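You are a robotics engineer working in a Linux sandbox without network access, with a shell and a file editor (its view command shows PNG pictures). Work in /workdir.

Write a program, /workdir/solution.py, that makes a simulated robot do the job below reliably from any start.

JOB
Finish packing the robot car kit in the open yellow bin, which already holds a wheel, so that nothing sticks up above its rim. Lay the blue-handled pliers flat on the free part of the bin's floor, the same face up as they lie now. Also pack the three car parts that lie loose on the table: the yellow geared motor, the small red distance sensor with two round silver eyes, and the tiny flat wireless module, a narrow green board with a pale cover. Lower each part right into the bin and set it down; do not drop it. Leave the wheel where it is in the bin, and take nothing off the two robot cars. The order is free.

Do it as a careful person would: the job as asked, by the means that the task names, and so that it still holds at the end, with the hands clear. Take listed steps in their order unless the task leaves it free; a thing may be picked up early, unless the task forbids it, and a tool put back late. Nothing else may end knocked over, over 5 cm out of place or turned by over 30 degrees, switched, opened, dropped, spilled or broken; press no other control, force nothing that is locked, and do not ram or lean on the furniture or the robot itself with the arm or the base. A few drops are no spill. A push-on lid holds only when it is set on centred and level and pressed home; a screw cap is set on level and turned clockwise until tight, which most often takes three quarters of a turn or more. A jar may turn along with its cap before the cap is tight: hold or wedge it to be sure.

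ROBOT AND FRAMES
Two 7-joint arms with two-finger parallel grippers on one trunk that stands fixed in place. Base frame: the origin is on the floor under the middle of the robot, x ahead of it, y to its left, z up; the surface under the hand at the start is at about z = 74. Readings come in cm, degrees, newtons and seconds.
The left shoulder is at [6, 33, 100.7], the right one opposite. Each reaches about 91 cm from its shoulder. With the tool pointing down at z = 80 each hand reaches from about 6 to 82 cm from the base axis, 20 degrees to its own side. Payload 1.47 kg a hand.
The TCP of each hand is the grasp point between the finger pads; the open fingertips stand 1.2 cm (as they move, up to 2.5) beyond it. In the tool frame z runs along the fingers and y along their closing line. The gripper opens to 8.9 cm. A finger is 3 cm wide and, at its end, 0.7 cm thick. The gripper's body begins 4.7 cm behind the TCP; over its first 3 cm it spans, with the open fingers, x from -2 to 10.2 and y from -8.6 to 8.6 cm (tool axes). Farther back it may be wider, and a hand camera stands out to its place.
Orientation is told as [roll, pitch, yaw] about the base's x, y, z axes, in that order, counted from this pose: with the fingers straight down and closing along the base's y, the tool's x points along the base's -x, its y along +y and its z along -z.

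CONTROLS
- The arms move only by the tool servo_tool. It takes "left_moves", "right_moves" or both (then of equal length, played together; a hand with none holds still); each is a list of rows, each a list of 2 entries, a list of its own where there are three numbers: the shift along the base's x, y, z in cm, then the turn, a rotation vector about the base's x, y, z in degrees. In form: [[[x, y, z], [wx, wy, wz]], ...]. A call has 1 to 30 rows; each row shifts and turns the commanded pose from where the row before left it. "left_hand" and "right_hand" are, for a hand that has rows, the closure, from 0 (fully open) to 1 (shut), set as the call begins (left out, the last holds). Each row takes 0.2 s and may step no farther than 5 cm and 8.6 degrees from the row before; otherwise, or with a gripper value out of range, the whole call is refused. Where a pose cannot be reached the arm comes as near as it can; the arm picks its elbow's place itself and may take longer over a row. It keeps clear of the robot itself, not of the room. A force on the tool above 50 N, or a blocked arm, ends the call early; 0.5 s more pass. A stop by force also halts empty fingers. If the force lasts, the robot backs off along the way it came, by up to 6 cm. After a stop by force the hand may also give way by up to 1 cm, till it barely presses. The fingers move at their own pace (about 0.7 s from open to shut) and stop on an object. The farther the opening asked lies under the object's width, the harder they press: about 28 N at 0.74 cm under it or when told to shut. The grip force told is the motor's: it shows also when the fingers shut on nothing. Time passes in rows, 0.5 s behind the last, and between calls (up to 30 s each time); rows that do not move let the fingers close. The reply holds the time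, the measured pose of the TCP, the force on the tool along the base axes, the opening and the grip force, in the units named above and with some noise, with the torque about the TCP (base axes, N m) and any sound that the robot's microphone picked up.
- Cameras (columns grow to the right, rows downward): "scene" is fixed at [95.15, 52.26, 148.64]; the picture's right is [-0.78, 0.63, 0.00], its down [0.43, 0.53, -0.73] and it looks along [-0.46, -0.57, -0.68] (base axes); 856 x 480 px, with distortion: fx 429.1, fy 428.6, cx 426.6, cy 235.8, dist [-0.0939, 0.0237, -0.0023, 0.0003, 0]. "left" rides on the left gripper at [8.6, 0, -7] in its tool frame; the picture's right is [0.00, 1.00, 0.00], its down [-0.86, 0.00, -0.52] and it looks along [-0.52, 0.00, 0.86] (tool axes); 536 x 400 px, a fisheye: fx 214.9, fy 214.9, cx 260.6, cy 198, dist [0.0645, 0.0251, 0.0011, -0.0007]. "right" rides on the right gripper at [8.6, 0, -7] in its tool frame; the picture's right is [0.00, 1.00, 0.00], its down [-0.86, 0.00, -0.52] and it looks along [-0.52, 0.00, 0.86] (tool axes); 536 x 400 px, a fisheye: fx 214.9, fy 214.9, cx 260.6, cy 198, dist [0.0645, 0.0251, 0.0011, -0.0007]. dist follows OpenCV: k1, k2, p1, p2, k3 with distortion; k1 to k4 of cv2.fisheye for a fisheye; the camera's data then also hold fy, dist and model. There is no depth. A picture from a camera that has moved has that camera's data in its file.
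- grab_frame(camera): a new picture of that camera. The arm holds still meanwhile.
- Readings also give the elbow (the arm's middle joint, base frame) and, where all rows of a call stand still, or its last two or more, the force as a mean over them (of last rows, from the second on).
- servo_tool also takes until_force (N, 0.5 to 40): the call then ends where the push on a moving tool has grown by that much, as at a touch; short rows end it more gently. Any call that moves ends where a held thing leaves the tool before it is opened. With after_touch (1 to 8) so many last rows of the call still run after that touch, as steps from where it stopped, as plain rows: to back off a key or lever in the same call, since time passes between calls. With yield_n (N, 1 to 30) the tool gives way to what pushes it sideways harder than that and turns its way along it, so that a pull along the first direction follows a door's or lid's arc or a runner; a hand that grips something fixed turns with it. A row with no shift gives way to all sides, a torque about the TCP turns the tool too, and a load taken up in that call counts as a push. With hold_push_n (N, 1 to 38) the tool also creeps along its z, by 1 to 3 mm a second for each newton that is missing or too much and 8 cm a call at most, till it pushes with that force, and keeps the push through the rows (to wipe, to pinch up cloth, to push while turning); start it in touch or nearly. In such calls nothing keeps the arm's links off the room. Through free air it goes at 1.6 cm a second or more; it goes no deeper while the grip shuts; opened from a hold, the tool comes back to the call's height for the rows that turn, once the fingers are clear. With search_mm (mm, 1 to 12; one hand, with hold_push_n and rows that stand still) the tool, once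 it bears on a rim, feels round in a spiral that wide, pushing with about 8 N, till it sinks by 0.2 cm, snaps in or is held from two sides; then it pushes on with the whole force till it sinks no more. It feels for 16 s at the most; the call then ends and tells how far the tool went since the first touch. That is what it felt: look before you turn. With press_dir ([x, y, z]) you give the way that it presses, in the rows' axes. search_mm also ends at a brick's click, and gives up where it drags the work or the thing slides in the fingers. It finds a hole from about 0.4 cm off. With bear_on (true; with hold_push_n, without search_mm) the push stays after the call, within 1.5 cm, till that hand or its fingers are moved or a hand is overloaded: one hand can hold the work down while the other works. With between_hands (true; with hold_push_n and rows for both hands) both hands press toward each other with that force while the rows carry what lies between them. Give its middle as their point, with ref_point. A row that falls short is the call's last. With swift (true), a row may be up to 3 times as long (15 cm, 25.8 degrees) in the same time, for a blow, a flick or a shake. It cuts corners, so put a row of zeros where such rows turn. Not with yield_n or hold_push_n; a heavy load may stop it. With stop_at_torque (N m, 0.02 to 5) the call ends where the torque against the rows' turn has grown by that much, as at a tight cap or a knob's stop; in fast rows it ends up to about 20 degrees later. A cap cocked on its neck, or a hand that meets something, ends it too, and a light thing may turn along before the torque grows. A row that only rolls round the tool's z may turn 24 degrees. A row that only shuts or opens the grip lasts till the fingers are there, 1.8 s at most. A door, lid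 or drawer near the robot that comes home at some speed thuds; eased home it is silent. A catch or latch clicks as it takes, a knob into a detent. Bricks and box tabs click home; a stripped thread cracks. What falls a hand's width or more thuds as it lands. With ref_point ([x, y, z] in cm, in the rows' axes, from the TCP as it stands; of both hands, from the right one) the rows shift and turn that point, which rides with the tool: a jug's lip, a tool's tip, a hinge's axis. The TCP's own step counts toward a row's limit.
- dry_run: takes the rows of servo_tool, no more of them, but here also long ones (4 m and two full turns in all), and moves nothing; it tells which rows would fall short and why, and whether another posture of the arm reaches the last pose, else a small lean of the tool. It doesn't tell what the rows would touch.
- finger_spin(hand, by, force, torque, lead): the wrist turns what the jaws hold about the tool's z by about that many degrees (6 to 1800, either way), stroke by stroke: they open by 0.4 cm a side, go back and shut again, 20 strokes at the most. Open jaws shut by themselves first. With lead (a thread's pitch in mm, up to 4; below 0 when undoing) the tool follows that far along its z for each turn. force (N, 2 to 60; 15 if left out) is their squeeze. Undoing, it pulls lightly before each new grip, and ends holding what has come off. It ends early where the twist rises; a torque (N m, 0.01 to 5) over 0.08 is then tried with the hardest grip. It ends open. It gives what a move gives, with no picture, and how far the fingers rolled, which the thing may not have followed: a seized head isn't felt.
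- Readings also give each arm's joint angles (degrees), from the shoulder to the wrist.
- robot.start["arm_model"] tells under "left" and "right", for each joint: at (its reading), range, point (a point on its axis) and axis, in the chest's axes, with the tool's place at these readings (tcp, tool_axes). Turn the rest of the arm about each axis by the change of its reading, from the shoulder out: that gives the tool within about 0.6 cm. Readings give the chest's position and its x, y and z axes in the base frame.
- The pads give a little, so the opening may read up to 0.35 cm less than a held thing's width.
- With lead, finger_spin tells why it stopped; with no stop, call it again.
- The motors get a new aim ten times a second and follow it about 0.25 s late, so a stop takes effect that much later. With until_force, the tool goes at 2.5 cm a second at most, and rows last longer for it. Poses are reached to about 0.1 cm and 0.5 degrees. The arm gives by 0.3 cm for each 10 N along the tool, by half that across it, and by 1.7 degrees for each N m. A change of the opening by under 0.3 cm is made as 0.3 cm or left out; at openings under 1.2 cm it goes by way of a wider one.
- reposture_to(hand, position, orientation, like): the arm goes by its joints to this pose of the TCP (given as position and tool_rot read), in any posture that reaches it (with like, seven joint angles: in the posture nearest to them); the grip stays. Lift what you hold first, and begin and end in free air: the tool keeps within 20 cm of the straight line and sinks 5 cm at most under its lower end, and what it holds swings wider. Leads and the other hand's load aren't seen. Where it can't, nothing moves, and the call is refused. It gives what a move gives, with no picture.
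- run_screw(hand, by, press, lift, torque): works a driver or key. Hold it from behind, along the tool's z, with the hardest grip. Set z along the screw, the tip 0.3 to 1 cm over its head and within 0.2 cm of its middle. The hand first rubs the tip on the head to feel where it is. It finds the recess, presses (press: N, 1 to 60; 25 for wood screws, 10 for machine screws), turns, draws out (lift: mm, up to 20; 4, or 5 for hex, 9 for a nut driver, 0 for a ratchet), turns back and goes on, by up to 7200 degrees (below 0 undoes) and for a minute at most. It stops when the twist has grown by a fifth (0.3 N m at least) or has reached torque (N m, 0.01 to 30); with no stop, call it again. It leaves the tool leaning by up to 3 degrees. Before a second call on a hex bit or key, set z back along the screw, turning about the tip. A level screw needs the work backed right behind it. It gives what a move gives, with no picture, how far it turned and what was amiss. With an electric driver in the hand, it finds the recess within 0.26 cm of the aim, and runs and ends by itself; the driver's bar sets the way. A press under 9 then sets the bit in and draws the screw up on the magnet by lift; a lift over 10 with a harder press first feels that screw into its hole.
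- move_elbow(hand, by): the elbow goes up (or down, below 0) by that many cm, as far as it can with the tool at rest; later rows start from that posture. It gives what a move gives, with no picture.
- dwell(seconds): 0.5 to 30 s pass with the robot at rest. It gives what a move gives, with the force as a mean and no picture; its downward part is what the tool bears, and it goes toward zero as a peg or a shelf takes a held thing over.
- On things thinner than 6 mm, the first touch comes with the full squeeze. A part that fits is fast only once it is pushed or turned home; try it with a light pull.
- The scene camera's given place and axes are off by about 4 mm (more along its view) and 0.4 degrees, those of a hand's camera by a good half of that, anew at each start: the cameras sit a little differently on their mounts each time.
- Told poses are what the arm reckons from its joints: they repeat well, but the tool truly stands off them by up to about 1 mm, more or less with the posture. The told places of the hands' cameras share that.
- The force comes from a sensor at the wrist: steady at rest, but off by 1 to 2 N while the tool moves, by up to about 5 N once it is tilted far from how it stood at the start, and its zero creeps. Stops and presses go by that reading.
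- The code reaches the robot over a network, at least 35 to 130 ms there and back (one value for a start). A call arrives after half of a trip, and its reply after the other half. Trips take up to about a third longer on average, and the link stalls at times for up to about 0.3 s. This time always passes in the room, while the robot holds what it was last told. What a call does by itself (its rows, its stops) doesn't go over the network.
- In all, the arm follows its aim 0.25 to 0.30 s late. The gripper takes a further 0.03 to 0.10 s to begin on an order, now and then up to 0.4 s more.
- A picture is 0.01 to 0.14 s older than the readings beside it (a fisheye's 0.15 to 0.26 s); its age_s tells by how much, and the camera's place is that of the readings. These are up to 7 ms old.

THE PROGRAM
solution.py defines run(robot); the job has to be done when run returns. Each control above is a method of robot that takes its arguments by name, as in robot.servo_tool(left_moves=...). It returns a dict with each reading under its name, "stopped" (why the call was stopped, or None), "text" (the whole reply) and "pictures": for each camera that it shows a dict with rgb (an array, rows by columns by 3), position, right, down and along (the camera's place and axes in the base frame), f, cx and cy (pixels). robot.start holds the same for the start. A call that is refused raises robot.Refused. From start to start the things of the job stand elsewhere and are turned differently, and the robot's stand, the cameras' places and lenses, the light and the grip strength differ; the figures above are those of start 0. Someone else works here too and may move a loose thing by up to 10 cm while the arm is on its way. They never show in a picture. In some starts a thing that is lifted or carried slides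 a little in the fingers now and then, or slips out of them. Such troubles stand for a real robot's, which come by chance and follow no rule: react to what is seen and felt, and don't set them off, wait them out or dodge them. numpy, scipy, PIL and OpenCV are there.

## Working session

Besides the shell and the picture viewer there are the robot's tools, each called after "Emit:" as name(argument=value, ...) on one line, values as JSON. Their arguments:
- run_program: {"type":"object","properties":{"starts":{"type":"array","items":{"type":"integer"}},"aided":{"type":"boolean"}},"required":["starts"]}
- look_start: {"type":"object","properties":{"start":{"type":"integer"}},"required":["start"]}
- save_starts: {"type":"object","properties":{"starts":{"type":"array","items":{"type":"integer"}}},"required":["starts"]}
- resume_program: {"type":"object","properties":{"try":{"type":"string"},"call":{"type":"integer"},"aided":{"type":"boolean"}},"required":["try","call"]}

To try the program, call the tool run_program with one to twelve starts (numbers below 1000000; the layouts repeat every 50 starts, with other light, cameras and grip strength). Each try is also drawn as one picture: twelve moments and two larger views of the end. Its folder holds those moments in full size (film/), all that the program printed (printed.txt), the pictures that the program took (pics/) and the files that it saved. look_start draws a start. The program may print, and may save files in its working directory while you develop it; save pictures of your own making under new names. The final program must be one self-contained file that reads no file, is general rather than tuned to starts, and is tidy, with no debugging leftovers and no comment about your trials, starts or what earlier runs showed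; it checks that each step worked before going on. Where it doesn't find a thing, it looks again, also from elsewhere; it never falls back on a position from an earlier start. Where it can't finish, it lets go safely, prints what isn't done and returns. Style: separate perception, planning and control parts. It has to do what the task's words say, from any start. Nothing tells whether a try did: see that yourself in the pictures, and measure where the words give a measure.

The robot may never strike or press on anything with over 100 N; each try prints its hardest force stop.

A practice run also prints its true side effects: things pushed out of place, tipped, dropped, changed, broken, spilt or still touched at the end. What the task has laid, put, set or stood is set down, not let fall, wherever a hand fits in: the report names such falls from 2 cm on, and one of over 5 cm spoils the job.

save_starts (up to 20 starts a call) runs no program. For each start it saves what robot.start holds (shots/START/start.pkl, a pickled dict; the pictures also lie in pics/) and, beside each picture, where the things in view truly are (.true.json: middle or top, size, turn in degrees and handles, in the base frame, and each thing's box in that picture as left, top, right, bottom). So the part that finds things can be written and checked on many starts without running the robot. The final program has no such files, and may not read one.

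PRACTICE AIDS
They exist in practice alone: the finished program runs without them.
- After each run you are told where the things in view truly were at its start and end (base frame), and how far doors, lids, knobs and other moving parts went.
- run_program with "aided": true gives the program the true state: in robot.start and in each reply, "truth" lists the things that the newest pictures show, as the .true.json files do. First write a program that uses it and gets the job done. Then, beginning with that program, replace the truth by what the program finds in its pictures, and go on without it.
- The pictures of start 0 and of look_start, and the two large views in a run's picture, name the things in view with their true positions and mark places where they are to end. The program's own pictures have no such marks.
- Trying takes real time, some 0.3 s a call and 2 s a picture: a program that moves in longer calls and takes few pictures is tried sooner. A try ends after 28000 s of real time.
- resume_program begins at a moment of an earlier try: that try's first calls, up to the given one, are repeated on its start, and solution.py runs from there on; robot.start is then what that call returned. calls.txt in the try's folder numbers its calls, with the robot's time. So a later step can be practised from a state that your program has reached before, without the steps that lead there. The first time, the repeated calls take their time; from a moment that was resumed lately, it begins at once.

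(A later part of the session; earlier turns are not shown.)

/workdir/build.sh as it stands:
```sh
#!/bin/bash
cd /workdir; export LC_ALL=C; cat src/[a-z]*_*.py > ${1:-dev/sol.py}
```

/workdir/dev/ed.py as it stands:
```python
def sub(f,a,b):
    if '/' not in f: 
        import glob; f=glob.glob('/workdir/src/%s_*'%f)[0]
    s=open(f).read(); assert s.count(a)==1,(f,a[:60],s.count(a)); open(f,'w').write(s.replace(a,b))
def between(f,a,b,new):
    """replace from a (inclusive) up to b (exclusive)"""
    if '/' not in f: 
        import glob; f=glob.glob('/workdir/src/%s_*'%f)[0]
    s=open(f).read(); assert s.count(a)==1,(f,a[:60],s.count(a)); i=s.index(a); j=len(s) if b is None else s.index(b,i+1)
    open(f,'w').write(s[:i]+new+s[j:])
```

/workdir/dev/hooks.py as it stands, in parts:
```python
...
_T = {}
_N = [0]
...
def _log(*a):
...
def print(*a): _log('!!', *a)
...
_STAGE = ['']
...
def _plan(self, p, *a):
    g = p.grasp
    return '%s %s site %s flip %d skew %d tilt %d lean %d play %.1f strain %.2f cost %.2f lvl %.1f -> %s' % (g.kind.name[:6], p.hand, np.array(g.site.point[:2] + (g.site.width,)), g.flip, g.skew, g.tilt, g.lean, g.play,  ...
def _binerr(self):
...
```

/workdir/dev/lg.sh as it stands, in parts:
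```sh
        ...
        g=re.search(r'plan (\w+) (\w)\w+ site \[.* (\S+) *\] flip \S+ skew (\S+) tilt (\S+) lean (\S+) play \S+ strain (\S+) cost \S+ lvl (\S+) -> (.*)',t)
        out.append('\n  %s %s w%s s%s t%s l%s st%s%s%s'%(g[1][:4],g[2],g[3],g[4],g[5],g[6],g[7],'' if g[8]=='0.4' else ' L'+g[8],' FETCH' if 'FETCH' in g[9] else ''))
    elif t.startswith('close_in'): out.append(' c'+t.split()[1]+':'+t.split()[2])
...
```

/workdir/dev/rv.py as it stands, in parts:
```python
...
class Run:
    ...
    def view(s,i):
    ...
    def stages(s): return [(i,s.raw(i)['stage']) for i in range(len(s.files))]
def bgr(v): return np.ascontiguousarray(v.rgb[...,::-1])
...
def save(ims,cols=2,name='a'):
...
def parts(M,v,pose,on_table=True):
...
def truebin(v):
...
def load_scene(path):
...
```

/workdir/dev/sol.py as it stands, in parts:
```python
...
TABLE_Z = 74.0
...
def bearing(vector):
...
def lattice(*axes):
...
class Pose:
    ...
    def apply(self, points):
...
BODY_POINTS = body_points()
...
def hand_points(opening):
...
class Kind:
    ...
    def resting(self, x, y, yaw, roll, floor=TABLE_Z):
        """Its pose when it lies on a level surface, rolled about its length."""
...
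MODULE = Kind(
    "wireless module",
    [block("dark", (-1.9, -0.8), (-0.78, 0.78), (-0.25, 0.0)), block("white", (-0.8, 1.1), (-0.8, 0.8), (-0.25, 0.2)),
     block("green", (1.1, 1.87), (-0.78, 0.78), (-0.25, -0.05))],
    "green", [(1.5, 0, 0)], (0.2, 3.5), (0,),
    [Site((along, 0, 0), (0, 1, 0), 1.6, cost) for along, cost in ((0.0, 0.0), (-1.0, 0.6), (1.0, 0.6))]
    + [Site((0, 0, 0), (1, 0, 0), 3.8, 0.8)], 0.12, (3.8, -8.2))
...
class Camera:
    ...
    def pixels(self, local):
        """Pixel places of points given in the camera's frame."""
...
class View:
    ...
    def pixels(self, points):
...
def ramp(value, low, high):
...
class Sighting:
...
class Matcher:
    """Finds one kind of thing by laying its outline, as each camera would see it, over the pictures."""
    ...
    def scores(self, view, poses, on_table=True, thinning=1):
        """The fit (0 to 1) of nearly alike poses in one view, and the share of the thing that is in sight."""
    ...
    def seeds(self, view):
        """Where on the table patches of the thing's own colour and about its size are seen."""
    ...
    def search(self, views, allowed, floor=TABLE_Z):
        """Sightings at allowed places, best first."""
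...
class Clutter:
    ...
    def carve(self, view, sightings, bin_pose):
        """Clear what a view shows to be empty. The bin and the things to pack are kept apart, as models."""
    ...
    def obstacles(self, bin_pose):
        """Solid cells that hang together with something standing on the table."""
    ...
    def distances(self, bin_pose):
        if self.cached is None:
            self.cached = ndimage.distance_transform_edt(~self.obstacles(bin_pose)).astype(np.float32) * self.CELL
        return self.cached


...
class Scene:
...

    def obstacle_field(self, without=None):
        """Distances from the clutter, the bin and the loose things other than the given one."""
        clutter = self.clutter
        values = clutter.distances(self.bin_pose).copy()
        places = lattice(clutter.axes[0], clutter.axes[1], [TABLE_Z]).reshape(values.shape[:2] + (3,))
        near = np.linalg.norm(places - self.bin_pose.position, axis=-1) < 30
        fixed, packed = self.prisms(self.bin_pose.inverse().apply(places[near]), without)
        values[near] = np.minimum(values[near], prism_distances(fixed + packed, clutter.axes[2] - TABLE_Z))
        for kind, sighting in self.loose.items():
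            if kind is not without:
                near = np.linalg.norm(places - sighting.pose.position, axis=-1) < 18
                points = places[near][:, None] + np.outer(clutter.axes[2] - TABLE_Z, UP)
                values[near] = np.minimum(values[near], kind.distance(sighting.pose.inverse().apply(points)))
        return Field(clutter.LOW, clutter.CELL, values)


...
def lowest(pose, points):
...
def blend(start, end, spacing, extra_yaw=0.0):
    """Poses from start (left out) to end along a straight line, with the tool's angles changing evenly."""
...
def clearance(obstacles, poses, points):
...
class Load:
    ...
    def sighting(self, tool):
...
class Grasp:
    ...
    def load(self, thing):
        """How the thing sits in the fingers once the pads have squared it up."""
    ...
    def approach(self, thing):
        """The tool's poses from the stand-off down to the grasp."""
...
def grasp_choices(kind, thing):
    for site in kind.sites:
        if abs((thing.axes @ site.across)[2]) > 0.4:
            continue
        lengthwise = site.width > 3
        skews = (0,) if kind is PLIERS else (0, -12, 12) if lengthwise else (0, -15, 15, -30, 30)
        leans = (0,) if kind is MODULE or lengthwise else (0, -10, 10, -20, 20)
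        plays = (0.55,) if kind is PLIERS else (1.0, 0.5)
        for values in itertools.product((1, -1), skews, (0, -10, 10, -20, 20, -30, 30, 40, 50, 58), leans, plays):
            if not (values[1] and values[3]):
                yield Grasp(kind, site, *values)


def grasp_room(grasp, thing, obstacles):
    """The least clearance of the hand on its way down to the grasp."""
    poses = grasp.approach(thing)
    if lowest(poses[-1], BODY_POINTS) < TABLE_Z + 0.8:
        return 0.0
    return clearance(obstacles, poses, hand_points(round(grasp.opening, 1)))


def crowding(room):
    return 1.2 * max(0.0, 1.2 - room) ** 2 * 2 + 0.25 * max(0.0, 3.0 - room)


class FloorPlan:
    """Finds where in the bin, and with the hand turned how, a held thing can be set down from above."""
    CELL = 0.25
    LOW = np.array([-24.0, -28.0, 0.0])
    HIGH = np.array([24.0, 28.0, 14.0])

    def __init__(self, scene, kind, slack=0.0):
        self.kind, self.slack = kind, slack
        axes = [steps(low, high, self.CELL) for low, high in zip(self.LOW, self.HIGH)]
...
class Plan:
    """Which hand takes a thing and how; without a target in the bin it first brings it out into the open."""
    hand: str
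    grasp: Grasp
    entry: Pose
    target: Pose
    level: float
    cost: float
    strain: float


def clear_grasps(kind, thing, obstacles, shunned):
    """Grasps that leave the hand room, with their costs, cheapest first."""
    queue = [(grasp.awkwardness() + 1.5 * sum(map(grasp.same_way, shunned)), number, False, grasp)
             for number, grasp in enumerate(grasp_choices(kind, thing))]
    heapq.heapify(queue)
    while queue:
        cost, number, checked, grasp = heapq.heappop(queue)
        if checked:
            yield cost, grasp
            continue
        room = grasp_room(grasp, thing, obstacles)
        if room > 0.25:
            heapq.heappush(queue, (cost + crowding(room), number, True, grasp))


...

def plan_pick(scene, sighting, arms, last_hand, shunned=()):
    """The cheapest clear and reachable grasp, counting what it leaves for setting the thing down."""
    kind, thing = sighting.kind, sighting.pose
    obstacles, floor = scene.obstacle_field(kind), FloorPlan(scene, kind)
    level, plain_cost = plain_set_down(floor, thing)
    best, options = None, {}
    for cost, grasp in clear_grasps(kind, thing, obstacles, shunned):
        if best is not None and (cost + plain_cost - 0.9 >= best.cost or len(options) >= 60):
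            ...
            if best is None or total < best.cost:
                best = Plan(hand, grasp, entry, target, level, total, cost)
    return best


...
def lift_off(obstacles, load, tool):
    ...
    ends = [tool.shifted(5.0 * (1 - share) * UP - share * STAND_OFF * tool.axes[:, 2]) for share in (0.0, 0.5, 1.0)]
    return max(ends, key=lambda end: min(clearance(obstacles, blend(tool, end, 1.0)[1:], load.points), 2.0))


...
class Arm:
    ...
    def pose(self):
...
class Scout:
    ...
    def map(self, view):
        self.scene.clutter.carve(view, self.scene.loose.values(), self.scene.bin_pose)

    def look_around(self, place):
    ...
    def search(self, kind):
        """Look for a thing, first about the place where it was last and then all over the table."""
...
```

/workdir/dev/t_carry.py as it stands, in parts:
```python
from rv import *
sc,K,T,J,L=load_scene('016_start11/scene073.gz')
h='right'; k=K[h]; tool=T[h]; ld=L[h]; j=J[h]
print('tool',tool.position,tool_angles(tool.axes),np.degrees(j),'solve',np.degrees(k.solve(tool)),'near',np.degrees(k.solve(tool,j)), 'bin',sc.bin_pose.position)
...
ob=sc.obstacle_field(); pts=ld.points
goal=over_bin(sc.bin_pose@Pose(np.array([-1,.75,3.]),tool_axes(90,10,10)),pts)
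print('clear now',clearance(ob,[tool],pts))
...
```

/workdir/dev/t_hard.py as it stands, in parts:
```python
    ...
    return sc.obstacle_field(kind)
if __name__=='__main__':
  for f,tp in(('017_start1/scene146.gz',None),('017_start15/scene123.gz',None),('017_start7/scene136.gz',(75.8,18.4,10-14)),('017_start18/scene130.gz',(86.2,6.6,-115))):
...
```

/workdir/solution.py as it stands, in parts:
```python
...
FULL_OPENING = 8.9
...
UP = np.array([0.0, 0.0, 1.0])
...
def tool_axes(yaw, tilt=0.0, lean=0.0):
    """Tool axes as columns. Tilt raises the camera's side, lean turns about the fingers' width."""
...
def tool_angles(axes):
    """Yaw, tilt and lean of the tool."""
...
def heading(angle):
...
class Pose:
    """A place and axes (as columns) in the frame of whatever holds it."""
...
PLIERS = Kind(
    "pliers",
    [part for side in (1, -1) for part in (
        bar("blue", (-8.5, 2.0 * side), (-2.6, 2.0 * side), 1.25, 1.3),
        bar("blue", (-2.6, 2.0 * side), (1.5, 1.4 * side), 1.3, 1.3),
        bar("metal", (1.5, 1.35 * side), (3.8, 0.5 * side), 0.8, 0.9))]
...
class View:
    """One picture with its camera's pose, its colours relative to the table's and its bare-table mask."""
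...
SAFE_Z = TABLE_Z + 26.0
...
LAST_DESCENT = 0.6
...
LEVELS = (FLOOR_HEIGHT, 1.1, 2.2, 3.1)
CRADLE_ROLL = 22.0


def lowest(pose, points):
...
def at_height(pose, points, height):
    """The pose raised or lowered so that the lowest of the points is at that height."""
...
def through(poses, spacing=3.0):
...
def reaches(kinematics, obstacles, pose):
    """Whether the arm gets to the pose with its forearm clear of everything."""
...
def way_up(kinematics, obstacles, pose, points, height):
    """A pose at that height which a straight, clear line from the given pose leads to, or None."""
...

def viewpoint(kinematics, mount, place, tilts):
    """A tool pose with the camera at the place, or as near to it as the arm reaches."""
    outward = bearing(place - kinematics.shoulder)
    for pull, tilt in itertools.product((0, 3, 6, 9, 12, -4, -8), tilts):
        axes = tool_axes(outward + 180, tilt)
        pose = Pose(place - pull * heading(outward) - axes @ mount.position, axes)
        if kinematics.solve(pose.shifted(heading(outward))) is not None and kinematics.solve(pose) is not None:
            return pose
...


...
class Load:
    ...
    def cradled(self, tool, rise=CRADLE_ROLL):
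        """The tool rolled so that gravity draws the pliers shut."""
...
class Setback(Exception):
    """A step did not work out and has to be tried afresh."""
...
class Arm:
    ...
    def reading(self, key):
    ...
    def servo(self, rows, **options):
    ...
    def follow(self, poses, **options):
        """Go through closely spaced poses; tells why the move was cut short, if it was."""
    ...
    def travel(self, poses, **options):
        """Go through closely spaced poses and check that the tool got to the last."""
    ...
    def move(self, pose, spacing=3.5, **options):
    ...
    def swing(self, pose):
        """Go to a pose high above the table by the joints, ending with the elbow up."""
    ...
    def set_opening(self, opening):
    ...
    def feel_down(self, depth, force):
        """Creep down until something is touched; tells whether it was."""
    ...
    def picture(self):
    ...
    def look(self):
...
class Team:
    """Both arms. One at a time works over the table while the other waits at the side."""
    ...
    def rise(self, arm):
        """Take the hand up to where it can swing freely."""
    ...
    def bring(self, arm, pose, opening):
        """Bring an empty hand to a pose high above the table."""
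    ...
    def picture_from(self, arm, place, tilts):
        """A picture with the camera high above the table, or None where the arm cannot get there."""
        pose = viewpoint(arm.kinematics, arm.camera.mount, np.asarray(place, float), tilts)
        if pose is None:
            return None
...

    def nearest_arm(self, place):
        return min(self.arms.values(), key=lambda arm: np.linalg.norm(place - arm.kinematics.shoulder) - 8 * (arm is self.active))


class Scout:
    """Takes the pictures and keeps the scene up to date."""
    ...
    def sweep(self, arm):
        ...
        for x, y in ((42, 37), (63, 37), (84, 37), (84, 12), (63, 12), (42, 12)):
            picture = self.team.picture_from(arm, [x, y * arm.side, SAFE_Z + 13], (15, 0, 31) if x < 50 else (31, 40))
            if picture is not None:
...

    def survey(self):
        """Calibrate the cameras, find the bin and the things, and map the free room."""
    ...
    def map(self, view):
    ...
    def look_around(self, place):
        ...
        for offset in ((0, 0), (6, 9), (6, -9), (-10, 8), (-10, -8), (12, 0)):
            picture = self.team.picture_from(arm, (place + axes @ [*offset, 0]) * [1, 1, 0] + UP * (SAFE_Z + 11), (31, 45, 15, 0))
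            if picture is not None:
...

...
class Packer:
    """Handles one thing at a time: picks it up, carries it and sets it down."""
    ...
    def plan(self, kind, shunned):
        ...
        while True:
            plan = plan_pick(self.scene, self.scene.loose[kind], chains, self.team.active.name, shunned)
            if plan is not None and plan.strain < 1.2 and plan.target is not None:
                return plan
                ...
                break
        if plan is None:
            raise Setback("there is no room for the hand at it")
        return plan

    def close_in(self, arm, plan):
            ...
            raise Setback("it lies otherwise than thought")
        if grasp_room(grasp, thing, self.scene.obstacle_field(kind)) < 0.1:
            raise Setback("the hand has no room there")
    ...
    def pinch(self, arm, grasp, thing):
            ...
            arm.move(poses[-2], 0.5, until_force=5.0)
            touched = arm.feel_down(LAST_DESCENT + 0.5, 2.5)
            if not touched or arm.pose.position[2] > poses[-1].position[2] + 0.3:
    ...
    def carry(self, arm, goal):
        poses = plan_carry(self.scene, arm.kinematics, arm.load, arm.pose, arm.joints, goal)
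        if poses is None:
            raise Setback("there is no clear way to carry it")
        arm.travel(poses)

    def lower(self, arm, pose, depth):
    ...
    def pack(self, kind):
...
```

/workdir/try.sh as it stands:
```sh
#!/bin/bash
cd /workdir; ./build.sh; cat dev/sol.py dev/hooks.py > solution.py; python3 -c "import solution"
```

```bash
cd /workdir/dev && sed -i "s#sc,K,T,J,L=load_scene('016_start11/scene073.gz')#sc,K,T,J,L=load_scene(sys.argv[1])#; s#^h='right';#h=list(L)[0];#; s#np.array(\[-1,.75,3.\]),tool_axes(90,10,10)#np.array(eval(sys.argv[2])),tool_axes(*eval(sys.argv[3]))#" t_carry.py && python3 t_carry.py 017_start2/scene133.gz "[2,-6.75,3.]" "[140,35,15]" | cut -c1-150 | head -34
```

```text
tool [87.37 20.89 82.  ] [-175.    50.3    0. ] [ 16.9  62.5 -16.2  68.1 -33.8   2.6  53.8] solve [  6.35  62.19   0.    63.82 -64.34   9.66  71.33] n
range [-171.56 -112.56 -171.56    0.44 -171.56  -91.56 -171.56] [171.56 114.56 171.56 170.   171.56 174.56 171.56]
clear now 3.852609872817993
88.8 [87.37 20.89 91.93] [53.04  3.32 92.84]
   2.3 0 17 [ 17.  63. -16.  68. -34.   3.  54.] [ 18.  60. -16.  70. -29.   4.  48.]
   2.3 0 48 [ 17.  63. -16.  68. -34.   3.  54.] [ 18.  60. -16.  70. -29.   4.  48.]
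   2.3 0 17 [ 17.  63. -16.  68. -34.   3.  54.] [ 18.  60. -16.  70. -29.   4.  48.]
   2.3 0 48 [ 17.  63. -16.  68. -34.   3.  54.] [ 18.  60. -16.  70. -29.   4.  48.]
   2.1 0 30 [ 17.  63. -16.  68. -34.   3.  54.] [ 18.  60. -16.  70. -29.   4.  48.]
   2.1 0 64 [ 17.  63. -16.  68. -34.   3.  54.] [ 18.  60. -16.  70. -29.   4.  48.]
   2.3 0 30 [ 17.  63. -16.  68. -34.   3.  54.] [ 18.  60. -16.  70. -29.   4.  48.]
   2.2 0 64 [ 17.  63. -16.  68. -34.   3.  54.] [ 18.  60. -16.  70. -29.   4.  48.]
91.6 [87.37 20.89 94.73] [53.04  3.32 95.64]
   4.8 0 19 [ 17.  63. -16.  68. -34.   3.  54.] [ 18.  59. -16.  70. -29.   4.  48.]
   3.0 0 50 [ 17.  63. -16.  68. -34.   3.  54.] [ 18.  59. -16.  70. -29.   4.  48.]
   4.8 0 19 [ 17.  63. -16.  68. -34.   3.  54.] [ 18.  59. -16.  70. -29.   4.  48.]
   3.0 0 50 [ 17.  63. -16.  68. -34.   3.  54.] [ 18.  59. -16.  70. -29.   4.  48.]
   4.9 0 32 [ 17.  63. -16.  68. -34.   3.  54.] [ 18.  59. -16.  70. -29.   4.  48.]
   4.9 0 66 [ 17.  63. -16.  68. -34.   3.  54.] [ 18.  59. -16.  70. -29.   4.  48.]
   2.6 0 32 [ 17.  63. -16.  68. -34.   3.  54.] [ 18.  59. -16.  70. -29.   4.  48.]
   2.6 0 66 [ 17.  63. -16.  68. -34.   3.  54.] [ 18.  59. -16.  70. -29.   4.  48.]
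94.4 [87.37 20.89 97.53] [53.04  3.32 98.44]
   4.8 0 21 [ 17.  63. -16.  68. -34.   3.  54.] [ 18.  59. -16.  70. -28.   4.  48.]
   2.8 0 52 [ 17.  63. -16.  68. -34.   3.  54.] [ 18.  59. -16.  70. -28.   4.  48.]
   4.8 0 21 [ 17.  63. -16.  68. -34.   3.  54.] [ 18.  59. -16.  70. -28.   4.  48.]
   2.8 0 52 [ 17.  63. -16.  68. -34.   3.  54.] [ 18.  59. -16.  70. -28.   4.  48.]
   5.0 0 34 [ 17.  63. -16.  68. -34.   3.  54.] [ 18.  59. -16.  70. -28.   4.  48.]
   5.0 0 68 [ 17.  63. -16.  68. -34.   3.  54.] [ 18.  59. -16.  70. -28.   4.  48.]
   2.4 0 34 [ 17.  63. -16.  68. -34.   3.  54.] [ 18.  59. -16.  70. -28.   4.  48.]
   2.4 0 68 [ 17.  63. -16.  68. -34.   3.  54.] [ 18.  59. -16.  70. -28.   4.  48.]
97.2 [ 87.37  20.89 100.33] [ 53.04   3.32 101.24]
   5.4 0 23 [ 17.  63. -16.  68. -34.   3.  54.] [ 18.  59. -16.  70. -28.   4.  48.]
   3.7 0 54 [ 17.  63. -16.  68. -34.   3.  54.] [ 18.  59. -16.  70. -28.   4.  48.]
   5.4 0 23 [ 17.  63. -16.  68. -34.   3.  54.] [ 18.  59. -16.  70. -28.   4.  48.]
```

```bash
cd /workdir && cat > /tmp/e.py <<'EOF'
import sys; sys.path.insert(0,'/workdir/dev')
from ed import *
sub('f','''        if self.cached is None:
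            self.cached = ndimage.distance_transform_edt(~self.obstacles(bin_pose)).astype(np.float32) * self.CELL
''','''        """Distances from the obstacles, below zero inside them."""
        if self.cached is None:
            solid = self.obstacles(bin_pose)
            self.cached = (ndimage.distance_transform_edt(~solid) - ndimage.distance_transform_edt(solid)).astype(np.float32) * self.CELL
''')
sub('f','''    def obstacle_field(self, without=None):
        """Distances from the clutter, the bin and the loose things other than the given one."""
        clutter = self.clutter
        values = clutter.distances(self.bin_pose).copy()
        places = lattice(clutter.axes[0], clutter.axes[1], [TABLE_Z]).reshape(values.shape[:2] + (3,))
''','''    def obstacle_field(self, without=None, leeway=0.0):
        """Distances from the clutter, the bin and the loose things other than the given one.

        The clutter's outline is generous and takes in soft wires; about the given thing it is drawn in by the leeway.
        """
        clutter = self.clutter
        values = clutter.distances(self.bin_pose).copy()
        places = lattice(clutter.axes[0], clutter.axes[1], [TABLE_Z]).reshape(values.shape[:2] + (3,))
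        if leeway:
            values += leeway * ramp(np.linalg.norm(places - self.loose[without].pose.position, axis=-1), 14.0, 8.0)[..., None]
''')
sub('bb','((0.0, 0.0), (-1.0, 0.6), (1.0, 0.6))','((0.0, 0.0), (-1.15, 0.6), (1.15, 0.6))')
sub('g','(0, -10, 10, -20, 20, -30, 30, 40, 50, 58)','(0, -10, 10, -20, 20, -30, 30, 40, 48, 55, 61)')
between('g','def grasp_room(','class FloorPlan','''def grasp_room(grasp, thing, obstacles):
    """The clearances of the hand's points on its way down to the grasp."""
    poses = grasp.approach(thing)
    if lowest(poses[-1], BODY_POINTS) < TABLE_Z + 0.8:
        return np.zeros(1)
    return obstacles(np.array([pose.apply(hand_points(round(grasp.opening, 1))) for pose in poses]))


def crowding(room):
    return 2.4 * max(0.0, 1.2 - room.min()) ** 2 + 0.25 * max(0.0, 3.0 - room.min()) + 0.01 * np.maximum(0, 1.5 - room).sum()


''')
sub('g','''        if room > 0.25:
''','''        if room.min() > 0.25:
''')
sub('g','''    level: float
    cost: float''','''    level: float
    leeway: float
    cost: float''')
sub('g','def plan_pick(scene, sighting, arms, last_hand, shunned=()):','def plan_pick(scene, sighting, arms, last_hand, shunned, leeway):')
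sub('g','scene.obstacle_field(kind), FloorPlan(scene, kind)','scene.obstacle_field(kind, leeway), FloorPlan(scene, kind)')
sub('g','Plan(hand, grasp, entry, target, level, total, cost)','Plan(hand, grasp, entry, target, level, leeway, total, cost)')
sub('g','''    return max(ends, key=lambda end: min(clearance(obstacles, blend(tool, end, 1.0)[1:], load.points), 2.0))
''','''    return min(ends, key=lambda end: sum(np.maximum(0, 1.5 - obstacles(pose.apply(load.points))).sum() for pose in blend(tool, end, 1.0)))
''')
EOF
python3 /tmp/e.py && ./build.sh && cd dev && cat > t_hard2.py <<'EOF'
from rv import *
for f,tp in(('017_start1/scene146.gz',None),('017_start15/scene123.gz',None),('017_start7/scene136.gz',(75.8,18.4,10-14)),('017_start18/scene130.gz',(86.2,6.6,-115))):
    sc,K,T,J,L=load_scene(f)
    if tp: sc.loose[MODULE]=Sighting(MODULE,MODULE.resting(*tp,0),1)
    print(f)
    for lee in (0,.9,1.6,2.3):
        t=time.time(); p=plan_pick(sc,sc.loose[MODULE],K,'left',[],lee)
        if p:
            g=p.grasp; room=grasp_room(g,sc.loose[MODULE].pose,sc.obstacle_field(MODULE))
            print('  lee %.1f %s site %s w%.1f flip %d skew %d tilt %d play %.1f strain %.1f %s room %.2f n<0 %d  %.1fs'%(lee,p.hand,g.site.point[0],g.site.width,g.flip,g.skew,g.tilt,g.play,p.strain,'FETCH' if p.target is None else '',room.min(),(room<0).sum(),time.time()-t))
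        else: print('  lee',lee,None,'%.1fs'%(time.time()-t))
EOF
python3 t_hard2.py
```

```text
017_start1/scene146.gz
  lee 0 None 3.8s
  lee 0.9 left site 0.0 w1.6 flip 1 skew 0 tilt 30 play 0.5 strain 4.4  room -0.63 n<0 48  4.9s
  lee 1.6 left site -1.15 w1.6 flip 1 skew 0 tilt 20 play 1.0 strain 2.0  room -0.79 n<0 83  4.8s
  lee 2.3 left site 0.0 w1.6 flip 1 skew 0 tilt 20 play 1.0 strain 0.8  room -1.09 n<0 132  5.4s
017_start15/scene123.gz
  lee 0 None 3.5s
  lee 0.9 None 2.8s
  lee 1.6 left site 0 w3.8 flip 1 skew -12 tilt 30 play 1.0 strain 4.1  room -1.03 n<0 81  6.8s
  lee 2.3 left site 0.0 w1.6 flip -1 skew 15 tilt 20 play 1.0 strain 1.7  room -1.25 n<0 278  7.9s
017_start7/scene136.gz
  lee 0 None 3.8s
  lee 0.9 None 3.1s
  lee 1.6 None 3.0s
  lee 2.3 left site -1.15 w1.6 flip 1 skew 15 tilt 48 play 1.0 strain 5.3  room -1.85 n<0 123  4.3s
017_start18/scene130.gz
  lee 0.0 left site 0 w3.8 flip -1 skew 0 tilt 40 play 1.0 strain 2.5  room 1.35 n<0 0  5.9s
  lee 0.9 left site 0 w3.8 flip -1 skew 0 tilt 40 play 1.0 strain 2.3  room 1.35 n<0 0  6.0s
  lee 1.6 left site 0 w3.8 flip -1 skew 0 tilt 40 play 1.0 strain 2.1  room 1.35 n<0 0  8.6s
  lee 2.3 left site 0 w3.8 flip -1 skew 0 tilt 40 play 1.0 strain 2.1  room 1.35 n<0 0  8.9s
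```

```bash
cd /workdir && cat > /tmp/e.py <<'EOF'
import sys; sys.path.insert(0,'/workdir/dev')
from ed import *
between('g','def crowding(','class FloorPlan','''def crowding(room, leeway):
    """The cost of passing close to things or, with leeway, of brushing them."""
    brushing = 0.08 * np.maximum(0, leeway + 0.5 - room).sum()
    return 2.4 * max(0.0, 1.2 - room.min()) ** 2 + 0.25 * max(0.0, 3.0 - room.min()) + brushing


''')
sub('g','def clear_grasps(kind, thing, obstacles, shunned):','def clear_grasps(kind, thing, obstacles, shunned, leeway):')
sub('g','cost + crowding(room), number','cost + crowding(room, leeway), number')
sub('g','in clear_grasps(kind, thing, obstacles, shunned):','in clear_grasps(kind, thing, obstacles, shunned, leeway):')
EOF
python3 /tmp/e.py && ./build.sh && cd dev && sed -i 's/for lee in (0,.9,1.6,2.3)/for lee in (1.2,2.4,3.)/' t_hard2.py && python3 t_hard2.py
```

```text
017_start1/scene146.gz
  lee 1.2 left site 0.0 w1.6 flip -1 skew 15 tilt -20 play 0.5 strain 5.7  room -0.67 n<0 27  4.6s
  lee 2.4 left site 0.0 w1.6 flip -1 skew 15 tilt -20 play 0.5 strain 4.3  room -0.67 n<0 27  3.7s
  lee 3.0 left site 0.0 w1.6 flip -1 skew 15 tilt -20 play 0.5 strain 4.2  room -0.67 n<0 27  3.7s
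017_start15/scene123.gz
  lee 1.2 left site -1.15 w1.6 flip -1 skew 30 tilt 40 play 0.5 strain 14.3  room -0.87 n<0 92  4.0s
  lee 2.4 left site 0 w3.8 flip 1 skew -12 tilt 30 play 0.5 strain 11.3  room -0.98 n<0 74  5.1s
  lee 3.0 left site -1.15 w1.6 flip -1 skew 30 tilt 40 play 0.5 strain 12.2  room -0.87 n<0 92  5.2s
017_start7/scene136.gz
  lee 1.2 None 3.1s
  lee 2.4 left site -1.15 w1.6 flip 1 skew 15 tilt 61 play 1.0 strain 12.6 FETCH room -1.60 n<0 70  3.0s
  lee 3.0 left site -1.15 w1.6 flip 1 skew 15 tilt 61 play 1.0 strain 12.0 FETCH room -1.60 n<0 70  2.9s
017_start18/scene130.gz
  lee 1.2 left site 0 w3.8 flip -1 skew 0 tilt 40 play 1.0 strain 2.2  room 1.35 n<0 0  5.7s
  lee 2.4 left site 0 w3.8 flip -1 skew 0 tilt 40 play 1.0 strain 2.1  room 1.35 n<0 0  5.2s
  lee 3.0 left site 0 w3.8 flip -1 skew 0 tilt 40 play 1.0 strain 2.1  room 1.35 n<0 0  5.1s
```

```bash
cd /workdir/dev && cat > t_shade.py <<'EOF'
from rv import *
import copy
def relit(v,k=31):
    v=copy.copy(v); light=v.colour[...,0]
    ground=cv2.medianBlur(np.clip(200+60*light,0,255).astype(np.uint8),k).astype(np.float32)/60-200/60
    ground=cv2.GaussianBlur(ground,(0,0),2)
    v.colour=v.colour.copy(); v.colour[...,0]=1.3*(light-ground)
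    v.layers=np.dstack([v.colour,v.layers[...,3]]); return v
SH=replace(MODULE,blocks=[replace(b,colour=c) for b,c in zip(MODULE.blocks,('dark','pale','dark'))],key_colour='dark',key_points=[(-1.35,0,0)],key_area=(.4,4))
if __name__=='__main__':
    R=Run('019_start7'); M=Matcher(SH); th=MODULE.resting(75.8,18.4,-4,0); ims=[]
    V=[relit(R.view(i)) for i in (12,14,15,4)]
    for v in V:
        print(M.scores(v,[th]),'\n  ',parts(M,v,th), len(M.seeds(v)))
        q=v.pixels(th.position).astype(int)
        g=np.clip(160+150*v.colour[...,0],0,255).astype(np.uint8)
        ims.append(cv2.resize(cv2.cvtColor(g,cv2.COLOR_GRAY2BGR)[q[1]-40:q[1]+40,q[0]-40:q[0]+40],(300,300),interpolation=cv2.INTER_CUBIC))
    save(ims,4)
    for vs in (V[:1],V[1:2],V[2:3],V[:3]):
        t=time.time(); f=M.search(vs,lambda p:True); print([(round(s.score,2),s.pose.position[:2].round(1).tolist(),round(bearing(s.pose.axes[:,0]))) for s in f[:4]],time.time()-t)
EOF
python3 t_shade.py
```

```text
(array([0.65]), array([1.])) 
   rim [-0.18  0.01 -0.  ] bare 0.11 fit 0.71
   halo [-0.04  0.   -0.  ] bare 0.64 fit 0.90
   dark [-0.44  0.01 -0.02] bare 0.00 fit 0.61
   pale [-0.42 -0.01 -0.02] bare 0.04 fit 0.30 13
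(array([0.66]), array([1.])) 
   rim [-0.19  0.01 -0.  ] bare 0.07 fit 0.60
   halo [-0.01  0.01 -0.  ] bare 0.66 fit 0.94
   dark [-0.49  0.01 -0.01] bare 0.00 fit 0.60
   pale [-0.27  0.   -0.02] bare 0.00 fit 0.55 24
(array([0.73]), array([1.])) 
   rim [-0.29  0.01 -0.01] bare 0.00 fit 0.51
   halo [-0.    0.01 -0.01] bare 0.55 fit 0.89
   dark [-1.    0.01 -0.06] bare 0.00 fit 0.87
   pale [-0.34 -0.   -0.01] bare 0.00 fit 0.46 34
(array([0.65]), array([1.])) 
   rim [-0.09  0.    0.01] bare 0.01 fit 0.77
   halo [-0.05  0.01  0.  ] bare 0.49 fit 0.93
   dark [-0.4   0.01 -0.  ] bare 0.00 fit 0.55
   pale [-0.2  0.  -0. ] bare 0.00 fit 0.57 23
[(0.72, [60.3, -14.0], -109), (0.69, [80.7, 24.6], 131), (0.66, [58.5, 13.9], 39), (0.62, [75.8, -16.9], -114)] 0.3762061595916748
[(0.83, [49.1, 28.2], -87), (0.76, [76.4, 18.6], -4), (0.76, [54.9, -3.0], 60), (0.71, [69.2, -23.4], -148)] 0.44500231742858887
[(0.68, [87.9, -19.2], -137), (0.67, [43.6, 21.2], -140), (0.66, [58.8, 12.9], -92), (0.65, [60.9, 14.2], 180)] 0.4351468086242676
[(0.83, [45.4, 37.5], -99), (0.74, [75.9, 18.4], -16), (0.73, [60.4, -14.1], -104), (0.68, [87.9, -19.2], -137)] 0.8312954902648926
```

View /workdir/pics/a.png

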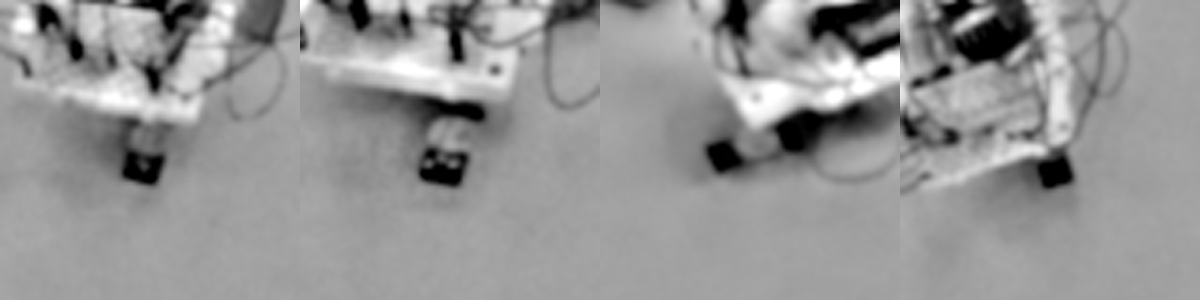

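```bash
cd /workdir && cat > /tmp/e.py <<'EOF'
import sys; sys.path.insert(0,'/workdir/dev')
from ed import *
sub('g','CRADLE_ROLL = 22.0\n','CRADLE_ROLL = 22.0\nLEEWAY = 2.6\n')
sub('g','''def viewpoint(kinematics, mount, place, tilts):
    """A tool pose with the camera at the place, or as near to it as the arm reaches."""
    outward = bearing(place - kinematics.shoulder)
    for pull, tilt in itertools.product((0, 3, 6, 9, 12, -4, -8), tilts):
        axes = tool_axes(outward + 180, tilt)
        pose = Pose(place - pull * heading(outward) - axes @ mount.position, axes)
''','''def viewpoint(kinematics, mount, place, tilts, height=SAFE_Z):
    """A pose with the hand that high and its camera over the place, or as near to it as the arm reaches."""
    outward = bearing(place - kinematics.shoulder)
    for pull, tilt in itertools.product((0, 3, 6, 9, 12, -4, -8), tilts):
        axes = tool_axes(outward + 180, tilt)
        pose = at_height(Pose(place - pull * heading(outward) - axes @ mount.position, axes), hand_points(FULL_OPENING), height)
''')
sub('h','''        pose = viewpoint(arm.kinematics, arm.camera.mount, np.asarray(place, float), tilts)
''','''        pose = viewpoint(arm.kinematics, arm.camera.mount, np.r_[place[:2], TABLE_Z], tilts)
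''')
sub('h','''    def nearest_arm(self, place):''','''    def low_picture_from(self, place):
        """A slanting picture from low over the table, or None where there is no room for that."""
        obstacles, points = self.scene.obstacle_field(), hand_points(FULL_OPENING)
        for arm in sorted(self.arms.values(), key=lambda arm: np.linalg.norm(place - arm.kinematics.shoulder)):
            pose = viewpoint(arm.kinematics, arm.camera.mount, place, (45,), TABLE_Z + 8)
            if pose is None or clearance(obstacles, [pose], points) < 2.5 or not reaches(arm.kinematics, obstacles, pose):
                continue
            entry = way_up(arm.kinematics, obstacles, pose, points, SAFE_Z)
            if entry is not None:
                self.bring(arm, entry, FULL_OPENING)
                arm.move(pose)
                return arm, arm.picture()
        return None

    def nearest_arm(self, place):''')
sub('h',"[x, y * arm.side, SAFE_Z + 13]","[x, y * arm.side]")
sub('h',"(place + axes @ [*offset, 0]) * [1, 1, 0] + UP * (SAFE_Z + 11)","place + axes @ [*offset, 0]")
sub('h','''            plan = plan_pick(self.scene, self.scene.loose[kind], chains, self.team.active.name, shunned)
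''','''            plan = plan_pick(self.scene, self.scene.loose[kind], chains, self.team.active.name, shunned, 0.0)
''')
sub('h','''        if plan is None:
            raise Setback("there is no room for the hand at it")''','''        plan = plan or plan_pick(self.scene, self.scene.loose[kind], chains, self.team.active.name, shunned, LEEWAY)
        if plan is None:
            raise Setback("there is no room for the hand at it")''')
sub('h',"self.scene.obstacle_field(kind)) < 0.1:","self.scene.obstacle_field(kind, plan.leeway)).min() < 0.1 - 0.1 * plan.leeway:")
sub('h',"arm.feel_down(LAST_DESCENT + 0.5, 2.5)","arm.feel_down(LAST_DESCENT + 1.0, 2.5)")
sub('h','''        if poses is None:
            raise Setback("there is no clear way to carry it")
        arm.travel(poses)
''','''        if poses is not None:
            arm.travel(poses)
            return
        top = way_up(arm.kinematics, self.scene.obstacle_field(), goal, arm.points, SAFE_Z)
        if top is None:
            raise Setback("there is no clear way to carry it")
        self.team.rise(arm)
        arm.swing(top)
        arm.travel(through([arm.pose, arm.load.cradled(top), top, goal]) if arm.load.site.free_side else blend(arm.pose, goal, 3.0))
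''')
EOF
python3 /tmp/e.py && python3 - <<'EOF'
s=open('/workdir/dev/hooks.py').read()
s=s.replace("strain %.2f cost %.2f lvl %.1f -> %s' % (","strain %.2f cost %.2f lvl %.1f -> %s%s' % (").replace("'%s %s' % (p.target.position[:2], tool_angles(p.target.axes)))","'%s %s' % (p.target.position[:2], tool_angles(p.target.axes)), ' LEEWAY' if p.leeway else '')")
open('/workdir/dev/hooks.py','w').write(s)
s=open('/workdir/dev/lg.sh').read()
s=s.replace("' FETCH' if 'FETCH' in g[9] else ''","(' FETCH' if 'FETCH' in g[9] else '')+(' LEE' if 'LEE' in g[9] else '')")
open('/workdir/dev/lg.sh','w').write(s)
EOF
./try.sh && cat >> solution.py <<'EOF'


def run(robot):
    team = Team(robot); scout = Scout(team); scout.survey(); packer = Packer(team, scout); sc = scout.scene
    packer.pack(PLIERS)
    _STAGE.append('low')
    for x, y in itertools.product((48, 57, 66), (28, 14, 0, -14)):
        r = team.low_picture_from(np.array([x, y, TABLE_Z]))
        _log('low', x, y, r and (r[0].name, _N[0] - 1))
        if r: scout.map(View(r[0].camera, *r[1]))
    _STAGE.pop()
    thing = MODULE.resting(75.8, 18.4, -4, 0)
    sc.loose[MODULE] = Sighting(MODULE, thing, 1)
    plan = packer.plan(MODULE, []); arm = team.arms[plan.hand]; other = team.arms['right']
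    team.bring(arm, plan.entry, plan.grasp.opening)
    P = plan.grasp.approach(thing)
    arm.move(P[0]); arm.look()
    for p in P[1:-1]:
        _log(arm.follow(blend(arm.pose, p, 0.3), until_force=8.0), arm.reading('force')); arm.look(); _log(_N[0] - 1, arm.reading('force'), _T.get('propped car motor driver', {}).get('centre'))
    _log(arm.feel_down(1.6, 2.5), arm.pose.position - P[-1].position); arm.look(); _log(arm.reading('force'))
    arm.servo([[[0.0, 0.0, 0.1], [0.0, 0.0, 0.0]]]); arm.set_opening(0); arm.look(); _log(arm.opening, arm.reading('force'))
    arm.move(P[1], 0.5); arm.look(); arm.move(P[0]); arm.look(); _log(arm.opening, _T.get('propped car motor driver', {}).get('centre'))
EOF
```

```text
(no output)
```

Emit:
run_program(starts=[7], aided=true)

```text
start 7: the program ran to its end; ended at 273 s after 165 calls; force stops 0; side effects: a radio is still touched; picture: runs/020_start7/film.png
truly, at the start (base frame, cm): pliers middle [54.6, 12.1, 74.8], turned -1.0 degrees; parts bin top [31.0, 15.0, 74.4], turned 0.0 degrees; wireless module middle [75.8, 18.4, 74.3], turned 10.0 degrees; parts bin middle [31.0, 15.0, 80.2], turned 0.0 degrees; geared motor middle [35.1, -17.1, 75.1], turned -50.0 degrees; distance sensor middle [61.5, -14.4, 74.9], turned -67.0 degrees; spare wheel middle [34.4, 20.5, 75.6], turned -90.0 degrees; empty tape core middle [48.5, -10.5, 74.9], turned -90.0 degrees; tester plunger middle [52.5, -17.3, 75.9], slid to -0.0 (shut 0.0, open 0.8); insulating tape middle [54.0, -4.0, 74.9], turned -90.0 degrees; marker pen middle [48.0, 31.0, 74.9], turned -70.0 degrees; battery tester middle [52.5, -21.5, 75.3], turned -90.0 degrees
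truly, at the end (base frame, cm): pliers middle [28.8, 14.0, 75.2], turned 84.0 degrees; parts bin top [31.0, 15.0, 74.4], turned 0.0 degrees; wireless module middle [70.6, 18.8, 79.6], turned 13.0 degrees; parts bin middle [31.0, 15.0, 80.2], turned 0.0 degrees; geared motor middle [35.1, -17.1, 75.1], turned -50.0 degrees; distance sensor middle [61.5, -14.4, 74.9], turned -67.0 degrees; jumper wire middle [79.3, 17.3, 82.7]; jumper wire middle [80.3, 15.6, 80.8]; propped car motor driver middle [82.2, 18.5, 81.8], turned -84.0 degrees; jumper wire middle [82.3, 20.6, 83.6]; jumper wire middle [82.5, 15.9, 84.3]; jumper wire middle [82.5, 14.5, 80.1]; battery middle [83.3, 18.9, 80.1], turned -92.0 degrees; battery middle [83.2, 17.4, 80.1], turned -92.0 degrees; battery middle [83.4, 20.3, 80.1], turned -92.0 degrees; battery middle [83.4, 21.8, 80.1], turned -92.0 degrees
truly, parts that move: tester plunger slides from 0 (shut) to 8 (open) mm: -0 at the start, -0 to -0 on the way, -0 at the end; test wheel turns from 0 (shut) to 360 (open) degrees: -0 at the start, -0 to -0 on the way, -0 at the end; voltage dial turns from 0 (shut) to 270 (open) degrees: 0 at the start, 0 to 0 on the way, 0 at the end; supply switch turns from -12 (shut) to 12 (open) degrees: -12 at the start, -12 to -12 on the way, -12 at the end; station switch turns from -12 (shut) to 12 (open) degrees: -12 at the start, -12 to -12 on the way, -12 at the end; temperature dial turns from 0 (shut) to 270 (open) degrees: 0 at the start, 0 to 0 on the way, 0 at the end; drive wheel turns from 0 (shut) to 360 (open) degrees: -0 at the start, -0 to -0 on the way, -0 at the end; upload button slides from 0 (shut) to 1 (open) mm: -0 at the start, -0 to -0 on the way, -0 at the end
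```

```bash
cd /workdir/dev && tail -n +9 ../runs/020_start7/log.txt | cut -c1-170
```

```text
[116|67] confirm #15 None err [ 0.12 -0.05  0.35] 2 tilt 1/10 at [-2.84 -1.59  1.55] bin [30.98 15.63] -0.1 true [31.0, 15.0] 0.0
[116|67] low 48 28 None
[116|67] low 48 14 None
[116|67] low 48 0 None
[123|71] low 48 -14 ('left', 16)
[133|76] low 57 28 ('left', 17)
[140|81] low 57 14 ('left', 18)
[148|86] low 57 0 ('left', 19)
[160|92] low 57 -14 ('right', 20)
[172|98] low 66 28 ('left', 21)
[181|103] low 66 14 ('left', 22)
[189|108] low 66 0 ('left', 23)
[200|114] low 66 -14 ('right', 24)
[232|134] plan wirele left site [-1.15  0.    1.6 ] flip 1 skew 0 tilt 48 lean 0 play 0.5 strain 5.45 cost 6.90 lvl 0.4 -> [ 2.   -6.75] [140.  35.  15.]
[247|141] None [ 0.1 -0.4  0.2]
[248|143] 32 [ 0.1 -0.4  0.3] [80.7, 18.5, 81.9]
[251|144] None [ 0.1 -0.4  0.4]
[252|146] 33 [ 0.1 -0.5  0.4] [80.7, 18.5, 81.9]
[254|147] None [-0.7 -0.2 -0.5]
[256|149] 34 [-0.2 -0.4  0.2] [81.8, 18.6, 81.8]
[257|150] None [ 0.  -0.5  0. ]
[258|152] 35 [ 0.  -0.2  0.2] [82.2, 18.5, 81.8]
[262|153] True [ 0.01  0.02 -0.04]
[263|155] [ 0.1 -0.5  0.6]
[267|159] 1.58 [ 0.2 -0.7  0.7]
[273|165] 1.58 [82.2, 18.5, 81.8]
```

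```bash
cd /workdir/dev && cat > t_shade2.py <<'EOF'
from t_shade import *
R=Run('020_start7'); M=Matcher(SH); th=MODULE.resting(75.8,18.4,-4,0); ims=[]
I=[17,18,19,20,21,22,23,24,31,32,33,35]
V=[relit(R.view(i)) for i in I]
for i,v in zip(I,V):
    d=v.pose.position-th.position; el=np.degrees(np.arcsin(d[2]/np.linalg.norm(d)))
    q=v.pixels(th.position).astype(int)
    g=np.pad(np.clip(160+150*v.colour[...,0],0,255).astype(np.uint8),40)
    im=cv2.resize(cv2.cvtColor(g,cv2.COLOR_GRAY2BGR)[q[1]:q[1]+80,q[0]:q[0]+80],(200,200),interpolation=cv2.INTER_CUBIC)
    cv2.putText(im,'%d r%.0f e%.0f a%.0f %.2f'%(i,np.linalg.norm(d),el,bearing(d),M.scores(v,[th])[0][0]),(2,12),0,.4,(255,0,255)); ims.append(im)
save(ims,6)
EOF
python3 t_shade2.py
```

```text
(no output)
```

View /workdir/pics/a.png

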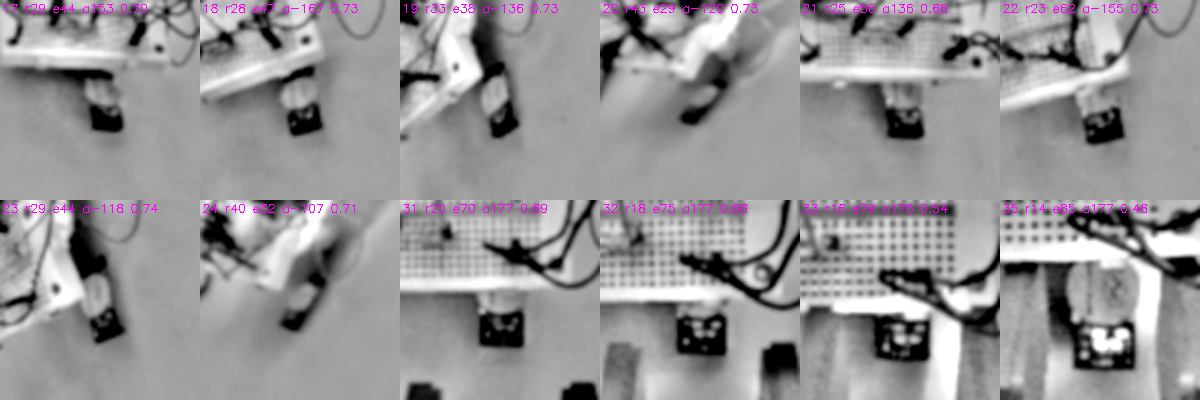

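```bash
cd /workdir/dev && cat > t_inbin.py <<'EOF'
from rv import *
ims=[]
for n in ('016_start10','016_start12','016_start16','017_start3','017_start19','017_start18'):
    R=Run(n); I=[i for i,s in R.stages() if s=='confirm'][-2:]
    for i in I[:1] if n>'016_start2' else I[1:]:
        v=R.view(i); b=truebin(v); q=v.pixels(b.apply([0,0,0.4])).astype(int)
        im=cv2.copyMakeBorder(bgr(v),100,100,100,100,0)[q[1]:q[1]+200,q[0]:q[0]+200]
        ims.append(cv2.resize(im,(400,400),interpolation=cv2.INTER_CUBIC))
save(ims,3)
EOF
python3 t_inbin.py
```

```text
(no output)
```

View /workdir/pics/a.png

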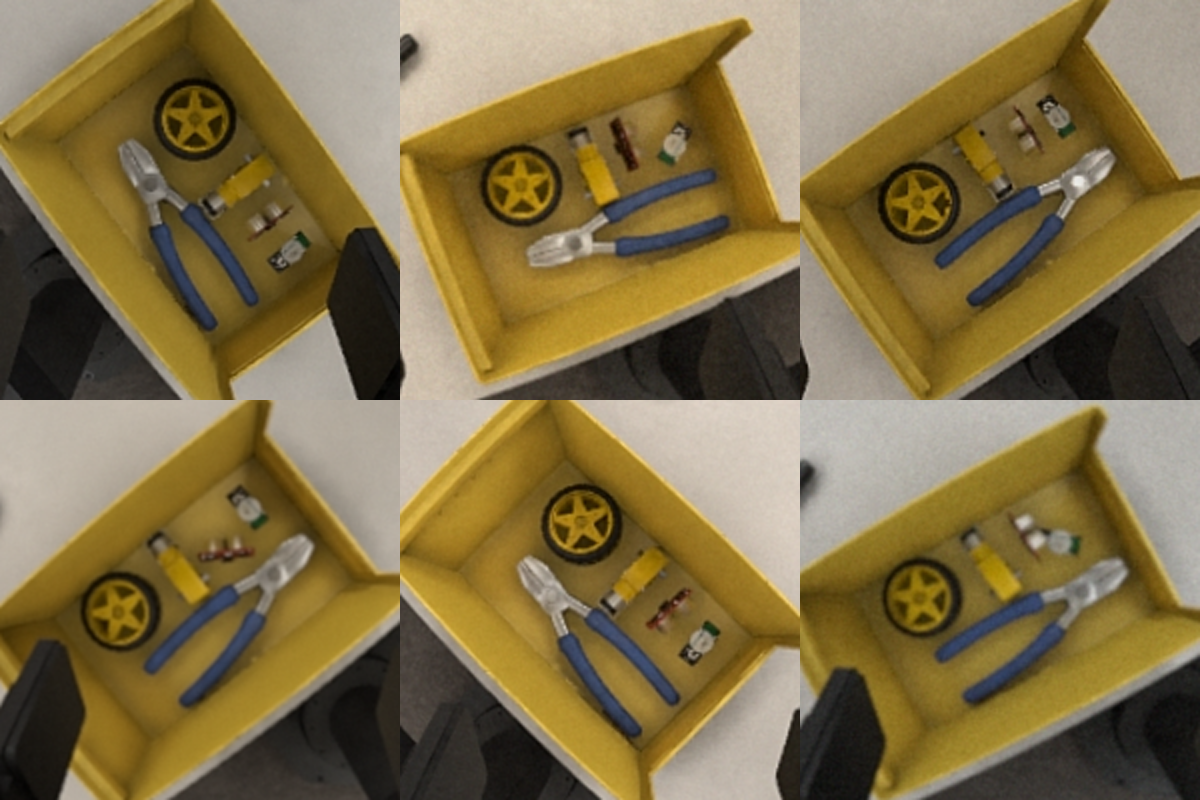

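```bash
cd /workdir && cat > /tmp/e.py <<'EOF'
import sys; sys.path.insert(0,'/workdir/dev')
from ed import *
sub('h','''        self.scene.clutter.carve(view, self.scene.loose.values(), self.scene.bin_pose)
''','''        in_sight = [sighting for kind, sighting in self.scene.loose.items() if self.matchers[kind].scores(view, [sighting.pose])[0][0] > 0.4]
        self.scene.clutter.carve(view, in_sight, self.scene.bin_pose)
''')
EOF
python3 /tmp/e.py && ./try.sh
```

```text
(no output)
```

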